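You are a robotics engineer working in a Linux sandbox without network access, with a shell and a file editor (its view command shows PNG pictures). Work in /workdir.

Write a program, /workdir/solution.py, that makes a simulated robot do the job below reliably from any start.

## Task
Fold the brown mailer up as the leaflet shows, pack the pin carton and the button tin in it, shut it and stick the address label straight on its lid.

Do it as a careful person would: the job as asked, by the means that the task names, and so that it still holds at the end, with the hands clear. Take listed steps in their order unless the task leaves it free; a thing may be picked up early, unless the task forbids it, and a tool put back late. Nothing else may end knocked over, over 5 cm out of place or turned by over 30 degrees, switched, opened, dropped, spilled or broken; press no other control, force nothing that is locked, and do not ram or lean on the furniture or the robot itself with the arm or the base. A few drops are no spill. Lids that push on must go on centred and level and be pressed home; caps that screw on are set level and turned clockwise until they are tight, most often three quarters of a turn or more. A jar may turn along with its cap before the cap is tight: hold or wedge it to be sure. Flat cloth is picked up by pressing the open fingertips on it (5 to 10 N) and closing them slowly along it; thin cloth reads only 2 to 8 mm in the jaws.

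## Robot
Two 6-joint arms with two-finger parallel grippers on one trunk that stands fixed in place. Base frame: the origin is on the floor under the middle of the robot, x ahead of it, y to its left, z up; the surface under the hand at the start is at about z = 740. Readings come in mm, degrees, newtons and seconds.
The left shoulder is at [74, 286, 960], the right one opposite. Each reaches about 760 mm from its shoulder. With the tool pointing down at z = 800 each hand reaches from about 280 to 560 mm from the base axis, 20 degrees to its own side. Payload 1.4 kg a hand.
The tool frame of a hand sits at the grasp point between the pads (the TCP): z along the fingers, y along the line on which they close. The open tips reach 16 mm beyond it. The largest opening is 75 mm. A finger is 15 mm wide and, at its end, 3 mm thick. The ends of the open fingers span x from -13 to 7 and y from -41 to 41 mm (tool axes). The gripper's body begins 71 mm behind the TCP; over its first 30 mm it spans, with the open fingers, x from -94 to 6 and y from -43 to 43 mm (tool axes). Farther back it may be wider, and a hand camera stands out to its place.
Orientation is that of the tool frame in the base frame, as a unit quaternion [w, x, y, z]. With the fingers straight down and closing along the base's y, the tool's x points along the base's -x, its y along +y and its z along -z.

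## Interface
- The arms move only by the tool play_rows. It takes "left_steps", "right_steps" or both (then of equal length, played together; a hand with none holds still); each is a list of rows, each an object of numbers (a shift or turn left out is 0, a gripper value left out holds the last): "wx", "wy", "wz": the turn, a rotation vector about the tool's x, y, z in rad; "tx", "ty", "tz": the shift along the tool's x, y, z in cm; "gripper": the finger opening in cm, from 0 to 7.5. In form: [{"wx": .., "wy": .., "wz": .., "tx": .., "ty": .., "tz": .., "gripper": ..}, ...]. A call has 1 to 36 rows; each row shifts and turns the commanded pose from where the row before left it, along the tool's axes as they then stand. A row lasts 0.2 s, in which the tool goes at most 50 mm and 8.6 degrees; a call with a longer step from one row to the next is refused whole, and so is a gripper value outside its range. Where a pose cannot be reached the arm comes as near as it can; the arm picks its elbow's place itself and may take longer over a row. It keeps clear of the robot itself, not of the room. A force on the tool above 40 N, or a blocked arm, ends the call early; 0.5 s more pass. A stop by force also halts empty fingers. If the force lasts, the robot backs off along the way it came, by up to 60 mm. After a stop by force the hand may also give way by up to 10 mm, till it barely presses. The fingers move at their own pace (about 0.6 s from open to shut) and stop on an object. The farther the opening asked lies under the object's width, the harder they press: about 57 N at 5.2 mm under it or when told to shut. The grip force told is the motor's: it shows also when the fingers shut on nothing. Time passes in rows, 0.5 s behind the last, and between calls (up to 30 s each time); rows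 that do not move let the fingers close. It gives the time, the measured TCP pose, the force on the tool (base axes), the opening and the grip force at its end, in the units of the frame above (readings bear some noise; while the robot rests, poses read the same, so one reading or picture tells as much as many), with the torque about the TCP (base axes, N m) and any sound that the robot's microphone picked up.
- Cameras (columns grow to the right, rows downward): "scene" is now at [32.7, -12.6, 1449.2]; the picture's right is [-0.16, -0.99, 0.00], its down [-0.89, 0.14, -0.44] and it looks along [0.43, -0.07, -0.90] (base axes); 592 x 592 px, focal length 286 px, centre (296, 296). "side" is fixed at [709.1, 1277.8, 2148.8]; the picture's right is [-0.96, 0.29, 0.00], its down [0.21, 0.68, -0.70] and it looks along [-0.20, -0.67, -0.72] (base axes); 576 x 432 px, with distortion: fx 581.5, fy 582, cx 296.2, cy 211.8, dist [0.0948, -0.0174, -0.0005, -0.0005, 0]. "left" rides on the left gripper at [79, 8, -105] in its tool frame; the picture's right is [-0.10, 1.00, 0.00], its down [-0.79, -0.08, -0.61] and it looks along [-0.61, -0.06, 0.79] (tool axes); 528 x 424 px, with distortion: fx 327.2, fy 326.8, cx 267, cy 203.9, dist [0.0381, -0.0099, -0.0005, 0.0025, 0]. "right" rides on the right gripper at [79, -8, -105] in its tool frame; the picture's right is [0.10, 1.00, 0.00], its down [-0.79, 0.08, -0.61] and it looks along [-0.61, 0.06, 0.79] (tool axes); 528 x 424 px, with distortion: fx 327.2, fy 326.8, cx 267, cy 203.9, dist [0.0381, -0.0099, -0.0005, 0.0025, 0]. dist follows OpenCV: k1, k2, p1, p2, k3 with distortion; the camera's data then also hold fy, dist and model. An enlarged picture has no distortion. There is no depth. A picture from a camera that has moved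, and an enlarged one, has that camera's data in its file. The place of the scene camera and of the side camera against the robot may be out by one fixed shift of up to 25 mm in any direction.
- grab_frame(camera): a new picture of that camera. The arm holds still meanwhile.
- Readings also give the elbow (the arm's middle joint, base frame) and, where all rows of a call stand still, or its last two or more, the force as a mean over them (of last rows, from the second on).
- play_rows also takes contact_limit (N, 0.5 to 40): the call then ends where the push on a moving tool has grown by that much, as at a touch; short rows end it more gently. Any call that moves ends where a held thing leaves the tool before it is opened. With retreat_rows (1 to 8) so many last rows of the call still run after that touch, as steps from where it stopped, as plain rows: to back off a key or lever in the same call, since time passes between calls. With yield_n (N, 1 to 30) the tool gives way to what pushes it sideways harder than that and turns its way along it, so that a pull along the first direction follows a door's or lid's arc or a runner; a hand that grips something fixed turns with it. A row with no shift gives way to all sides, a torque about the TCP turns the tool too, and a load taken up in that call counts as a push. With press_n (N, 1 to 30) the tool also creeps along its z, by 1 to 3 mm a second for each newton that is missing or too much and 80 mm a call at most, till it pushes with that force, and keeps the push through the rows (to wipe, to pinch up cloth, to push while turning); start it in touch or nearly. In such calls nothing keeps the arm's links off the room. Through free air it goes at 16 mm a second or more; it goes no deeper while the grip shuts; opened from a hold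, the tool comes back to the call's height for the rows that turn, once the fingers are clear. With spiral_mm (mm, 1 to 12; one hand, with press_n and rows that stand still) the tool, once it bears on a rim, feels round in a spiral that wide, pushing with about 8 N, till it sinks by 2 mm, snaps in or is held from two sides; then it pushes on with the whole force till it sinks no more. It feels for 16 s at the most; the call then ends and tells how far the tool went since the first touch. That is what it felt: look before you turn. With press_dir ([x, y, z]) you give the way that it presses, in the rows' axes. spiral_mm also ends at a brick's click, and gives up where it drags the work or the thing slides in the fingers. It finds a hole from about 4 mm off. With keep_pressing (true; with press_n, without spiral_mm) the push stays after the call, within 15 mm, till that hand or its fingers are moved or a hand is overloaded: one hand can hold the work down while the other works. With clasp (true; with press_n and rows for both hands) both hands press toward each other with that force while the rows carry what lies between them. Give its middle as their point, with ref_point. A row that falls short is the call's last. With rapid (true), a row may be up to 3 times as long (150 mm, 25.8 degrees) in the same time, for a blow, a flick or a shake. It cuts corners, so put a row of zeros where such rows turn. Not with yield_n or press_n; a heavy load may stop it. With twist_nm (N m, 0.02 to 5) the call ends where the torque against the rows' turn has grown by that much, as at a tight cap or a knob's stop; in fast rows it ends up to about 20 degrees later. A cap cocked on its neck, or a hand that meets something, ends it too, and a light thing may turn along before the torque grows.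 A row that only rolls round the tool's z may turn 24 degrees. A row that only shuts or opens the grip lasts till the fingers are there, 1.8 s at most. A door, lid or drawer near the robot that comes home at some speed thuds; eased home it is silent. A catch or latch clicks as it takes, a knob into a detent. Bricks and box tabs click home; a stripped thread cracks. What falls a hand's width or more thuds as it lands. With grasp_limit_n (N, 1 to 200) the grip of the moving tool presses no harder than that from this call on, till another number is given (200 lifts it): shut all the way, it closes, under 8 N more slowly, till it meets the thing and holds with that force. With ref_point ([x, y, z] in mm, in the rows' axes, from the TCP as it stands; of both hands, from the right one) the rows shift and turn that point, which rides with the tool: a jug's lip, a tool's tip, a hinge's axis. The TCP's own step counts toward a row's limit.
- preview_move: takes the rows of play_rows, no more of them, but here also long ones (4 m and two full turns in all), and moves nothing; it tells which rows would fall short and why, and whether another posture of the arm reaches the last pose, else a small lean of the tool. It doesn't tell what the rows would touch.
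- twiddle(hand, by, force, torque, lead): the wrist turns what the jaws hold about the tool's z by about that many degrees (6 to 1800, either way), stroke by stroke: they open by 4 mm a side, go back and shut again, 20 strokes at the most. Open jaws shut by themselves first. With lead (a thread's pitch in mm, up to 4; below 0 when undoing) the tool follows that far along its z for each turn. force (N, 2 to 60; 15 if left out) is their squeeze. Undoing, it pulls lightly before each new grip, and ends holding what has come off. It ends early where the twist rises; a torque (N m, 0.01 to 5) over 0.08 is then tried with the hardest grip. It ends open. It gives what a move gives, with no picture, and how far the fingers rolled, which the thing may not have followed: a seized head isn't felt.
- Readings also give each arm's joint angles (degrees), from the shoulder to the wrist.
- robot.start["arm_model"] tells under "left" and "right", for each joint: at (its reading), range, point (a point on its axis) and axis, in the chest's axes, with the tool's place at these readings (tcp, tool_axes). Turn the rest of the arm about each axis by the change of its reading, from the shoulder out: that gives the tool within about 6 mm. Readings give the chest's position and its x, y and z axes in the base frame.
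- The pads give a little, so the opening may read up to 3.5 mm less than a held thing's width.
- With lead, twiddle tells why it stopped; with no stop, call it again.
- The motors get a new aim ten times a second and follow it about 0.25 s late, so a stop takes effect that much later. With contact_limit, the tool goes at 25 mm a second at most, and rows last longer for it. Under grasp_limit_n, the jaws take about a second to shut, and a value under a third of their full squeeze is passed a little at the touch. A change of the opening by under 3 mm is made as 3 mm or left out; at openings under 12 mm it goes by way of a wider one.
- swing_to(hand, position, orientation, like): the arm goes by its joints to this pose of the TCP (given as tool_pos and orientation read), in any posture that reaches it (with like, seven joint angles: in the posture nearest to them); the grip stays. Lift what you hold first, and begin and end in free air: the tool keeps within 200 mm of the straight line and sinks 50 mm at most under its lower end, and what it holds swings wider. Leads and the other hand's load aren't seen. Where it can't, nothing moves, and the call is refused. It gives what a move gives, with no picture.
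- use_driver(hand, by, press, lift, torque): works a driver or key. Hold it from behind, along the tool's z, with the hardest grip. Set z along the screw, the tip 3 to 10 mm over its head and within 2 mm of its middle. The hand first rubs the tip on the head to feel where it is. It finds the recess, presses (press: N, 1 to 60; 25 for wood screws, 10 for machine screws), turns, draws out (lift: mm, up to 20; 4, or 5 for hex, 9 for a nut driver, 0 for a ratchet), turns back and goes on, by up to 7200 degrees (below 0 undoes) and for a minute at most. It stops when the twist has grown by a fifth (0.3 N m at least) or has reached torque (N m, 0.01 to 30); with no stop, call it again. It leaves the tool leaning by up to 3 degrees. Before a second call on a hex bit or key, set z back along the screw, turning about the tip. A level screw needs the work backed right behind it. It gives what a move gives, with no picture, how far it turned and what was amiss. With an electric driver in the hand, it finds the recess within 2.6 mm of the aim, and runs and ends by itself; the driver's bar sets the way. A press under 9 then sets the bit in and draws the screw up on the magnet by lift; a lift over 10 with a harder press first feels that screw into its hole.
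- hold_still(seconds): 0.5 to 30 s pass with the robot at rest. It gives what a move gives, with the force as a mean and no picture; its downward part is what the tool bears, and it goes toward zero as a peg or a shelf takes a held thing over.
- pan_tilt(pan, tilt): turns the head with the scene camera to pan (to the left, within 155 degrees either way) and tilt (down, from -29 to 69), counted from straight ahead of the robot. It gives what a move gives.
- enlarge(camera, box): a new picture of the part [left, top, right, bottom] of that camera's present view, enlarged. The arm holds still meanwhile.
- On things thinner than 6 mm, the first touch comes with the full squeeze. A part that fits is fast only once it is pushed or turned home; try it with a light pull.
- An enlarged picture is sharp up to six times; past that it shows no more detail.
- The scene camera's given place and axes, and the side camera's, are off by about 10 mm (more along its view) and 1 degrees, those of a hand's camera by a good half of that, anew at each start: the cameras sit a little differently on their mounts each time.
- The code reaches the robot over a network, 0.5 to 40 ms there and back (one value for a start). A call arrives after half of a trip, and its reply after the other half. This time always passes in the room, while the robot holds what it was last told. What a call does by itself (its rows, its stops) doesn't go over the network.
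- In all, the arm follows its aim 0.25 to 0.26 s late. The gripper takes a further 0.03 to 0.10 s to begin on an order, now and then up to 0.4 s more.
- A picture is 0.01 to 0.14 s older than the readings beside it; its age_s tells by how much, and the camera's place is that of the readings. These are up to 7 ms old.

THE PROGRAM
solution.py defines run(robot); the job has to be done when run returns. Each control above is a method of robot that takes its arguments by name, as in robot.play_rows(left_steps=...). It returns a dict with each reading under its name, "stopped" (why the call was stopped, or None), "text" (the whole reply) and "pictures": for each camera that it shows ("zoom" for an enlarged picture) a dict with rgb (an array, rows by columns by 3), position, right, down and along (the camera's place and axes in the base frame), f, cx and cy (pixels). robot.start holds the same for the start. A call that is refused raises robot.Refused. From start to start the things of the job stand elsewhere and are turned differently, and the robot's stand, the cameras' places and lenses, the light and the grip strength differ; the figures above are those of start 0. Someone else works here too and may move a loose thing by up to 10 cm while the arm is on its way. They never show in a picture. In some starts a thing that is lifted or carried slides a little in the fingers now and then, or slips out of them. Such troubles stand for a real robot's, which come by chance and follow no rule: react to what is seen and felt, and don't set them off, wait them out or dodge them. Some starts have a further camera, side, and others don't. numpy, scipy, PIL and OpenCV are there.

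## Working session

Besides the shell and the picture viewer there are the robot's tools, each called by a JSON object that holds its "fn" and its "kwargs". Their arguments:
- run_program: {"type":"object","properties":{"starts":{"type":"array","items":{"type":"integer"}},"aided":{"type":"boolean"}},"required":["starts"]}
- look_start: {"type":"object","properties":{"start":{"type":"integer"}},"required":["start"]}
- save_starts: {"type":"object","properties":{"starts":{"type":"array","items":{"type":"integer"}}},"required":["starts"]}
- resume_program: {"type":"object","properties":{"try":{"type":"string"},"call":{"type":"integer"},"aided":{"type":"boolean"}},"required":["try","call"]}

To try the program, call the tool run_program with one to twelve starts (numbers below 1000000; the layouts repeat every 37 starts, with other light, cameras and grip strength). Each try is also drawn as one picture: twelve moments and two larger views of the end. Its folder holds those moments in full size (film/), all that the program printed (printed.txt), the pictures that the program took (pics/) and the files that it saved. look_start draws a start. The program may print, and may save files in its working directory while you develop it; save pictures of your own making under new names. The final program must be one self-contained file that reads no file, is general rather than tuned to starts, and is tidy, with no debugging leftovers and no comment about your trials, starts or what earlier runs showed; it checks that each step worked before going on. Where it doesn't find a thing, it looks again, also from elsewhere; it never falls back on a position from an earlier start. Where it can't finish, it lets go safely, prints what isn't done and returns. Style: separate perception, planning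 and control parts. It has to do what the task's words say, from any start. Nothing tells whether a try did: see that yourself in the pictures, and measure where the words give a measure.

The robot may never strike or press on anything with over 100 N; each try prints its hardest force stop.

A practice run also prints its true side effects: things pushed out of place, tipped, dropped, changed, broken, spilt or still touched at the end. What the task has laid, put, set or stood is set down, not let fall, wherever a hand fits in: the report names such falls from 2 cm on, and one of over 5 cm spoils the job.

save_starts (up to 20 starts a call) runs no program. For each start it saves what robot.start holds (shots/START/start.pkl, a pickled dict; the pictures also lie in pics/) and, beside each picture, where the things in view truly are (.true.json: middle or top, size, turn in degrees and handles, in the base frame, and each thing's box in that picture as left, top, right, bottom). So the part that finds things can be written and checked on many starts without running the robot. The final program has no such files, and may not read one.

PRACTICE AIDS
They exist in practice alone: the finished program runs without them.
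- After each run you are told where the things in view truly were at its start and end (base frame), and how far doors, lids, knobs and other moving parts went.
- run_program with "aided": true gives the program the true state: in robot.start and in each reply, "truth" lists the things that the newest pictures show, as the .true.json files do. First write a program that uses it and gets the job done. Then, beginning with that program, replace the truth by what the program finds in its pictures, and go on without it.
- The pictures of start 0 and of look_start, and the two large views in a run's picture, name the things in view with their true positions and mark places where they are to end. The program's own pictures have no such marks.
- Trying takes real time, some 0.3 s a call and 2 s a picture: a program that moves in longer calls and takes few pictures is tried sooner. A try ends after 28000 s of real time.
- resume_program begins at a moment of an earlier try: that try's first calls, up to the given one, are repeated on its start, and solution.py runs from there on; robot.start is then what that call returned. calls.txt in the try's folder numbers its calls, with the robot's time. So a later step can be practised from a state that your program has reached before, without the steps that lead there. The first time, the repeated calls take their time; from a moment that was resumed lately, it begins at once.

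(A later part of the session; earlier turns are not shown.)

View /workdir/runs/050_start28/m.png

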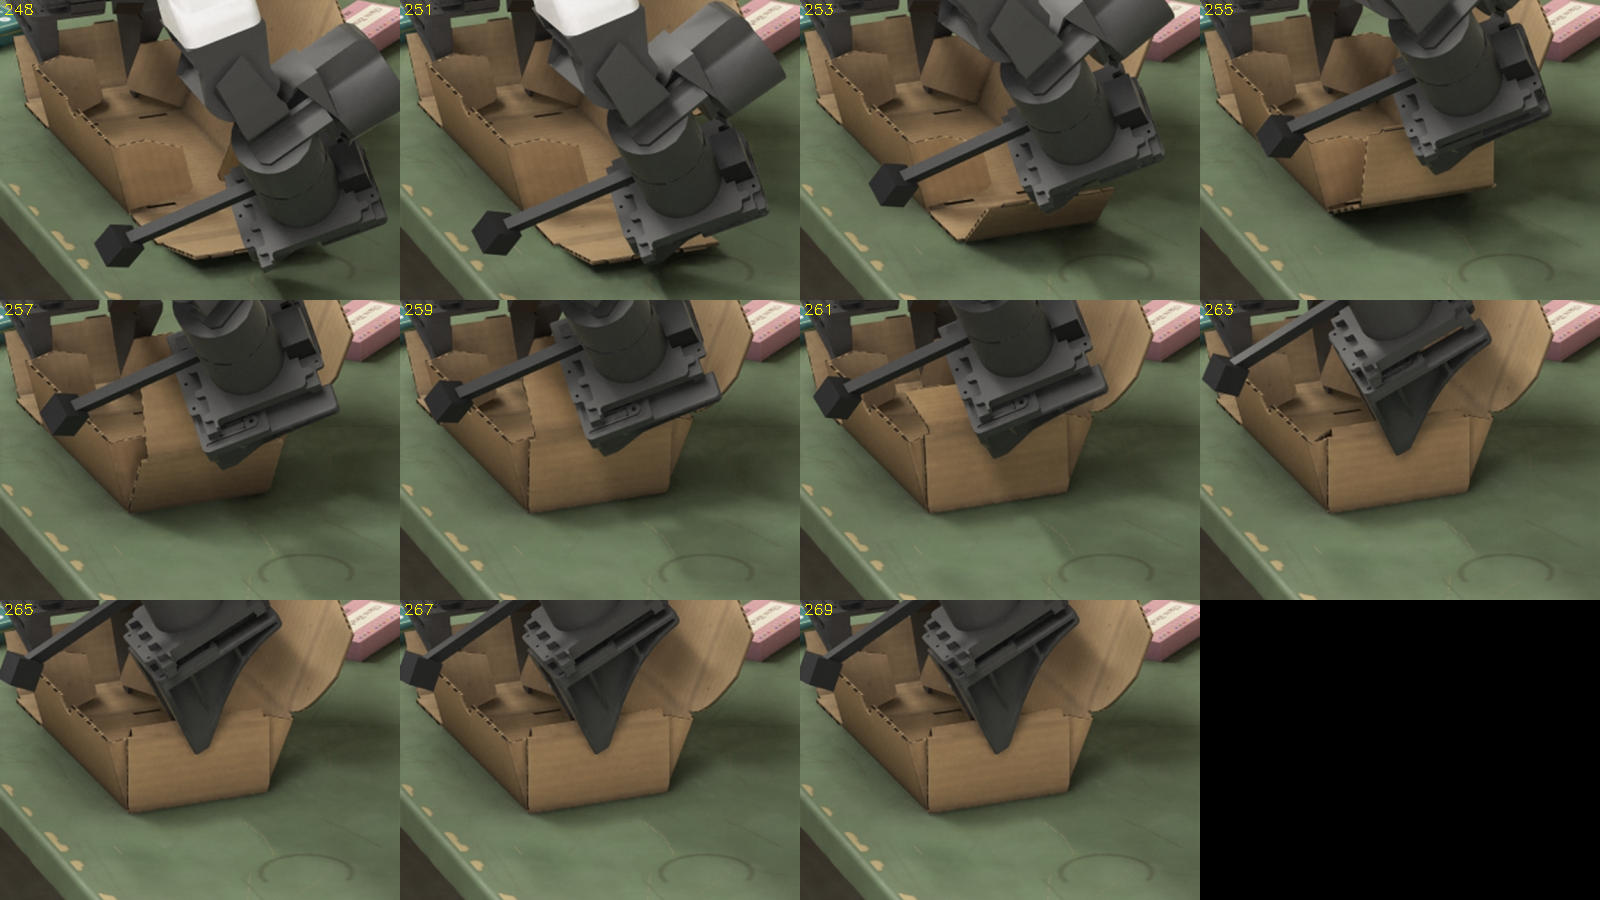

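```bash
cd /workdir && wc -l src/*.py dev/*.py exp/*.py && cat mk.sh && cat src/a_geom.py src/b_model.py
```

```text
  283 src/a_geom.py
  101 src/b_model.py
  304 src/d_plan.py
  176 src/e_strokes.py
  121 src/f_control.py
   98 src/g_job.py
   47 dev/flat.py
   97 dev/h.py
   46 dev/lib.py
   15 dev/mont.py
    7 exp/t1.py
   16 exp/t2.py
   22 exp/t3.py
   10 exp/t4.py
   17 exp/t5.py
    4 exp/t6.py
   24 exp/t7.py
 1388 total
#!/bin/bash
# mk.sh exp/file [run call]
cd /workdir; cat src/*.py dev/h.py ${2:+runs/$2/ck$3.txt} $1 > solution.py; python3 -m py_compile solution.py
from collections import namedtuple
from functools import cached_property
from itertools import groupby, product

import cv2
import numpy as np
from scipy.ndimage import map_coordinates
from scipy.optimize import least_squares
from scipy.sparse import coo_matrix
from scipy.sparse.csgraph import dijkstra
from scipy.spatial.transform import Rotation

HANDS = ("left", "right")
EX, EY, EZ = np.eye(3)


class Trouble(Exception):
    """A step could not be done."""


# =========================================================================== geometry

def rot(vector):
    """Rotation matrices of rotation vectors (rad)."""
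    vector = np.asarray(vector, float)
    if vector.ndim == 1:
        return cv2.Rodrigues(vector)[0]
    return Rotation.from_rotvec(vector.reshape(-1, 3)).as_matrix().reshape(vector.shape + (3,))


def rotvec(matrix):
    return Rotation.from_matrix(matrix[:3, :3]).as_rotvec()


def turn(axis, degrees):
    return rot(np.radians(degrees)[..., None] * np.asarray(axis, float))


def frame(position=(0, 0, 0), rotation=np.eye(3)):
    T = np.zeros(np.broadcast_shapes(np.shape(position)[:-1], np.shape(rotation)[:-2]) + (4, 4))
    T[..., :3, :3], T[..., :3, 3], T[..., 3, 3] = rotation, position, 1
    return T


def small_frame(six):
    """Frame of a rotation vector followed by a shift."""
    return frame(six[3:], rot(six[:3]))


def level_frame(place, z):
    """Frames of places (x, y, yaw) at a height."""
    place = np.asarray(place, float)
    return frame(place * [1, 1, 0] + z * EZ, turn(EZ, place[..., 2]))


def inverse(T):
    return frame(-T[:3, :3].T @ T[:3, 3], T[:3, :3].T)


def apply(T, points):
    return np.asarray(points, float) @ T[:3, :3].T + T[:3, 3]


def about(point, axis, degrees):
    """Frame that turns about a line."""
    R = turn(axis, degrees)
    return frame(point - R @ point, R)


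def norm(v):
    return np.linalg.norm(v, axis=-1)


def unit(v):
    return v / np.maximum(norm(v)[..., None], 1e-12)


def sind(degrees):
    return np.sin(np.radians(degrees))


def cosd(degrees):
    return np.cos(np.radians(degrees))


def bearing(v):
    return np.degrees(np.arctan2(v[..., 1], v[..., 0]))


def wrap(degrees, period=360):
    return (degrees + period / 2) % period - period / 2


def gap(A, B):
    """Distance (mm) and angle (degrees) between frames."""
    cosine = ((A[..., :3, :3] * B[..., :3, :3]).sum((-1, -2)) - 1) / 2
    return norm(A[..., :3, 3] - B[..., :3, 3]), np.degrees(np.arccos(np.clip(cosine, -1, 1)))


def blend(A, B, share):
    share = np.asarray(share)[..., None]
    step = rotvec(A[:3, :3].T @ B[:3, :3])
    return frame(A[:3, 3] + share * (B[:3, 3] - A[:3, 3]), A[:3, :3] @ rot(step * share))


def between(A, B, mm, degrees):
    """Frames that lead from A to B in steps no longer than given."""
    far, angle = gap(A, B)
    count = int(max(1, np.ceil(far / mm), np.ceil(angle / degrees)))
    return blend(A, B, np.arange(1, count + 1) / count)


def rectangle(length, width):
    return np.array([[1, -1, 0], [1, 1, 0], [-1, 1, 0], [-1, -1, 0]]) * [length / 2, width / 2, 0]


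def along_outline(outline, spacing, trim=0):
    """Points along an anticlockwise outline, and the outward normal at each."""
    points, normals = [], []
    for a, b in zip(outline, np.roll(outline, -1, 0)):
        length = norm(b - a)
        count = int(np.ceil((length - 2 * trim) / spacing))
        for i in range(count):
            points.append(a + unit(b - a) * (trim + (i + 0.5) * (length - 2 * trim) / count))
            normals.append(np.cross(unit(b - a), EZ))
    return np.array(points), np.array(normals)


class Prism:
    """A convex anticlockwise outline with a thickness, placed by a frame at its middle plane."""

    def __init__(self, T, outline, thickness):
        self.T, self.outline, self.thickness = T, outline, thickness
        sides = unit(np.roll(outline, -1, 0) - outline)
        self.normals = np.c_[sides[:, 1], -sides[:, 0]] @ T[:3, :2].T
        self.limits = (self.normals * apply(T, outline)).sum(1)

    def distance(self, points):
        beside = (points @ self.normals.T - self.limits).max(-1)
        above = np.abs((points - self.T[:3, 3]) @ self.T[:3, 2]) - self.thickness / 2
        return np.hypot(np.maximum(beside, 0), np.maximum(above, 0)) + np.minimum(np.maximum(beside, above), 0)


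# =========================================================================== the robot

JOINTS = [0, 1, 3, 4, 5, 6]
LOW, HIGH = np.radians([[-148, -88, 2, -88, 2, -118], [173, 118, 175, 88, 178, 118]])
SHOULDER = np.array([60, -300, 960.0])
UPPER_ARM, FOREARM, CRANK = 264.0, np.hypot(245, 60), np.arctan2(60, 245)
BEAM = Prism(frame([40, 0, 819]), rectangle(244, 800), 86)
TIP = np.array([0, 0, 16.0])


def attitude(heading, pitch=0, roll=0):
    """Tool rotation: fingers down with the body towards heading, tipped forward, rolled about the heading."""
    return turn(EZ, heading) @ turn(EX, roll) @ turn(EY, -pitch) @ np.diag([-1.0, 1, -1])


def tool_at(point, rotation, tip=TIP):
    """Tool frame that puts a point of the tool at a point."""
    return frame(point - rotation @ tip, rotation)


def tool_frame(reply, hand):
    w, x, y, z = reply[hand + "_orientation"]
    return frame(reply[hand + "_tool_pos"], Rotation.from_quat([x, y, z, w]).as_matrix())


def linkage(q, side):
    """Tool frames of joint angles, and a point on and the direction of each joint's axis."""
    q1, q2, q3, q4, q5, q6 = np.moveaxis(q, -1, 0)[..., None]
    out, across = np.cos(q1) * EX + np.sin(q1) * EY, np.cos(q1) * EY - np.sin(q1) * EX

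    def leaning(angle):
        return np.cos(angle) * EZ + np.sin(angle) * out

    shoulder = SHOULDER + 20 * out
    elbow = shoulder + UPPER_ARM * leaning(q2)
    cuff = elbow + FOREARM * leaning(q2 + q3 - CRANK)
    ahead, below = leaning(q2 + q3 + q4), leaning(q2 + q3 + q4 + np.pi / 2)
    wrist = cuff + 74 * ahead
    z = np.sin(q5) * ahead + np.cos(q5) * across
    x = np.cos(q6) * below + np.sin(q6) * np.cross(z, below)
    mirror = np.array([1, -side, 1.0])
    T = frame((wrist + 166.3 * z + 44 * x) * mirror,
              np.stack([x * mirror, np.cross(z * mirror, x * mirror), z * mirror], -1))
    points = np.stack([SHOULDER + 0 * out, shoulder, elbow, cuff, wrist - 39.5 * below, wrist + 35.3 * z], -2)
    axes = np.stack([EZ + 0 * out, across, across, across, below, z], -2)
    return T, points * mirror, axes * mirror * -side


def joint_angles(T, side):
    """Joint angles of tool frames, and how many degrees they keep from the arm's limits."""
    mirror = np.array([1, -side, 1.0])
    x, z = T[..., :3, 0] * mirror, T[..., :3, 2] * mirror
    wrist = T[..., :3, 3] * mirror - 166.3 * z - 44 * x - SHOULDER
    q1 = np.arctan2(wrist[..., 1], wrist[..., 0])
    c, s = np.cos(q1), np.sin(q1)
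    dip = np.arctan2(-z[..., 2], z[..., 0] * c + z[..., 1] * s)
    q5 = np.arccos(np.clip(z[..., 1] * c - z[..., 0] * s, -1, 1))
    below = -np.stack([np.sin(dip) * c, np.sin(dip) * s, np.cos(dip)], -1)
    q6 = np.arctan2((np.cross(z, below) * x).sum(-1), (below * x).sum(-1))
    out, up = norm(wrist[..., :2]) - 20 - 74 * np.cos(dip), wrist[..., 2] + 74 * np.sin(dip)
    bend = np.arccos(np.clip((out ** 2 + up ** 2 - UPPER_ARM ** 2 - FOREARM ** 2) / (2 * UPPER_ARM * FOREARM), -1, 1))
    q2 = np.arctan2(out, up) - np.arctan2(FOREARM * np.sin(bend), UPPER_ARM + FOREARM * np.cos(bend))
    q = np.stack([q1, q2, bend + CRANK, dip - q2 - bend - CRANK + np.pi / 2, q5, q6], -1)
    return q, np.degrees(np.minimum(np.minimum(q - LOW, HIGH - q).min(-1), bend - 0.3))


class Arm:
    """One arm: where its tool truly is for given joint readings, as far as that has been measured."""

    PLAY = np.radians([0.09, 0.07, 0.02, 0.03, 0.08, 0.08])
    FLEX = np.radians([0, 0.081, -0.022, 0.313, 0.176, 0])
    WRIST_PLAY = np.radians([0, 0, 0, 0.15, 0, 0])
    GAIN = np.radians([0.12, -0.28, 0.07, 0.1, -0.21, 0.03])
    MIDDLE = np.radians([40, 35, 75, 60, 90, 0])
    LEAN = about(1000 * EZ, EY, -0.8)
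    WEIGHTS = np.triu(np.ones((6, 5)), -1) * np.array([1.47, 0.98, 0.47, 0.4, 0.7]) * 9.81e-3

    # Balls (x, y, z, radius) in the tool frame that stand for one shut finger and for the rest of the hand.
    FINGER = np.array([(x, radius, z, radius) for z, radius, back, count in
                       ((14, 2, -6, 2), (4, 3, -14, 3), (-7, 4, -23, 3), (-20, 6.5, -33, 3), (-36, 10, -45, 3),
                        (-56, 14, -58, 3)) for x in np.linspace(back, 7 - radius, count)])
    PALM = np.array([(x, y, -86, 16) for x in (-80, -56, -32, -8) for y in (-29, 0, 29)]
                    + [(-44, 0, -125, 36), (15, 0, -122, 12), (45, 0, -118, 12), (84, 0, -112, 25)], float)
    RADII = np.r_[FINGER[:, 3].repeat(2), PALM[:, 3], 36, 36, 50, 40, 40, 40, 45]
    BEHIND_FINGERS, WHOLE = slice(2 * len(FINGER), None), slice(None)

    def __init__(self, start, hand):
        self.hand = hand
        self.side = 1 if hand == "left" else -1
        self.shoulder = SHOULDER * [1, -self.side, 1]
        self.offsets, self.mount_error, self.shift = np.zeros(6), np.zeros(6), np.zeros(3)
        self.q = joint_angles(tool_frame(start, hand), self.side)[0]
        self.aim = self.q.copy()
        self.way = np.zeros(6)
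        self.opening = start[hand + "_gripper_width"]

    def strain(self, q):
        """How far the joints lie from their readings through the gears' error and the arm's weight."""
        T, points, axes = linkage(q, self.side)
        hand = (T @ [-40, 0, -90, 1])[..., None, :3]
        centres = np.concatenate([(points[..., 1:4, :] + points[..., 2:5, :]) / 2, points[..., 5:, :], hand], -2)
        levers = self.WEIGHTS @ centres - self.WEIGHTS.sum(1)[:, None] * points
        load = levers[..., 0] * axes[..., 1] - levers[..., 1] * axes[..., 0]
        return self.FLEX * load + self.WRIST_PLAY * np.tanh(load / 0.05) + self.GAIN * (q - self.MIDDLE)

    def pose_at(self, q, way=0):
        true = q + self.strain(q) - self.PLAY * way + self.offsets
        return frame(self.shift) @ self.LEAN @ linkage(true, self.side)[0]

    @property
    def pose(self):
        return self.pose_at(self.q, self.way)

    @property
    def aimed(self):
        return self.pose_at(self.aim)

    def reach(self, goals, exact=True):
        """Joint readings at which the tool is truly at the goals, and the degrees left to the arm's limits."""
        q = joint_angles(inverse(frame(self.shift) @ self.LEAN) @ goals, self.side)[0]
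        straight = q[..., 2] - CRANK - 0.3
        q = q - self.offsets
        if exact:
            q = q - self.strain(q)
        return q, np.degrees(np.minimum(np.minimum(q - LOW, HIGH - q).min(-1), straight))

    @classmethod
    def hand_balls(cls, T, opening):
        finger = cls.FINGER[:, :3] + np.broadcast_to(opening, len(T))[:, None, None] / 2 * EY
        palm = np.broadcast_to(cls.PALM[:, :3], (len(T), len(cls.PALM), 3))
        fingers = np.stack([finger, finger * [1, -1, 1]], 2).reshape(len(T), -1, 3)
        return np.concatenate([fingers, palm], 1) @ T[:, :3, :3].transpose(0, 2, 1) + T[:, None, :3, 3]

    def balls(self, q, opening):
        """Centres of the balls of RADII for rows of joint readings."""
        T, points, axes = linkage(np.atleast_2d(q) + self.offsets, self.side)
        elbow, cuff, motor = points[:, 2], points[:, 3], points[:, 4]
        links = [motor + 39.5 * axes[:, 4], motor] + [cuff + (elbow - cuff) * i / 4 for i in range(5)]
        balls = np.concatenate([self.hand_balls(T, opening), np.stack(links, 1)], 1)
        return apply(frame(self.shift) @ self.LEAN, balls)


# =========================================================================== the things of the job

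TABLE = 740.0
TABLE_FRICTION = 0.35
CARD = 2.8


def mirrored(half):
    return half + [(-x, y) for x, y in reversed(half)]


def blank_panels():
    """The flat blank, x to its right and y to its back: name -> (parent, point on the crease, outward, outline)."""
    panels = {
        "base": (None, (0, 0), (0, 1), mirrored([(93.3, -54), (93.3, 54)])),
        "front": ("base", (0, -54), (0, -1),
                  mirrored([(3, -101), (8, -104), (11, -111.6), (89.9, -111.6), (89.9, -54)])),
        "back": ("base", (0, 54), (0, 1), mirrored([(89.9, 54), (89.9, 112)])),
        "lid": ("back", (0, 112), (0, 1), mirrored([(82.3, 112), (82.3, 216.6)])),
        "tuck": ("lid", (0, 216.6), (0, 1),
                 mirrored([(77.5, 216.6), (77.5, 247), (75.7, 256), (70.5, 263.5), (63, 267.5), (55, 268.7)])),
    }
    ear = [(89.9, 57.6), (137, 57.6), (140.3, 61), (140.3, 95), (115, 108.7), (89.9, 110.2)]
    for letter, s in (("R", 1), ("L", -1)):
        sided = {
            "outer": ("base", (93.3, 0), [(93.3, -55.6), (151.2, -55.6), (151.2, 55.6), (93.3, 55.6)]),
            "top": ("outer" + letter, (151.2, 0), [(151.2, -51.5), (158.1, -51.3), (158.1, 51.3), (151.2, 51.5)]),
            "inner": ("top" + letter, (158.1, 0), [(158.1, -51.3), (215.2, -49), (215.2, 49), (158.1, 51.3)]),
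            "back_ear": ("back", (89.9, 83), ear),
            "front_ear": ("front", (89.9, -83), [(x, -y) for x, y in reversed(ear)]),
            "wing": ("lid", (82.3, 164), [(82.3, 115.5), (92, 117.1), (100, 121.1), (108, 127.3), (118, 138.6),
                                          (131.4, 158), (131.4, 193.3), (82.3, 210.6)]),
        }
        for name, (parent, (x, y), outline) in sided.items():
            panels[name + letter] = (parent, (s * x, y), (s, 0), [(s * a, b) for a, b in outline][::s])
    return {name: (parent, np.r_[point, 0.0], np.r_[outward, 0.0], np.c_[outline, np.zeros(len(outline))])
            for name, (parent, point, outward, outline) in panels.items()}


PANELS = blank_panels()
HULLS = {name: outline[cv2.convexHull(outline[:, :2].astype(np.float32), returnPoints=False).ravel()]
         for name, (_, _, _, outline) in PANELS.items()}


def hanging_on(name):
    """A panel and all that turn with it."""
    return [name] + [each for child in PANELS if PANELS[child][0] == name for each in hanging_on(child)]


def side_panels(letter):
    return [name + letter for name in ("outer", "top", "inner", "front_ear", "back_ear")]


class Mailer:
    """Where the mailer's base lies (x, y, yaw) and how far each crease is folded (degrees)."""

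    def __init__(self, place, **folds):
        self.place = np.array(place, float)
        self.folds = {**dict.fromkeys(PANELS, 0.0), **folds}
        self.base = level_frame(self.place, TABLE + CARD / 2)
        self.known = {"base": np.eye(4)}

    def __getitem__(self, name):
        return self.folds[name]

    def but(self, place=None, **folds):
        return Mailer(self.place if place is None else place, **{**self.folds, **folds})

    def folded(self, name):
        """Frame that takes a panel's points from the flat blank to where they are against the base."""
        if name not in self.known:
            parent, point, outward, _ = PANELS[name]
            self.known[name] = self.folded(parent) @ about(point, [outward[1], -outward[0], 0], self[name])
        return self.known[name]

    def crease(self, name):
        """Frame on a panel's crease, against the base: x along it, y where the panel lies unfolded, z inward."""
        parent, point, outward, _ = PANELS[name]
        return self.folded(parent) @ frame(point, np.c_[[outward[1], -outward[0], 0], outward, EZ])

    @cached_property
    def solids(self):
        return [Prism(self.folded(name), HULLS[name], CARD) for name in PANELS]

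    def lies_flat(self, name):
        return np.abs(apply(self.folded(name), HULLS[name])[:, 2]).max() < 8


class World:
    """What is known of the table and of the things on it."""

    def __init__(self):
        self.mailer = None
        self.things = {}
        self.edge = np.array([1, 0, -330.0])

    def on_table(self, points):
        """How far points lie behind the table's near edge."""
        return points[..., :2] @ self.edge[:2] + self.edge[2]
```

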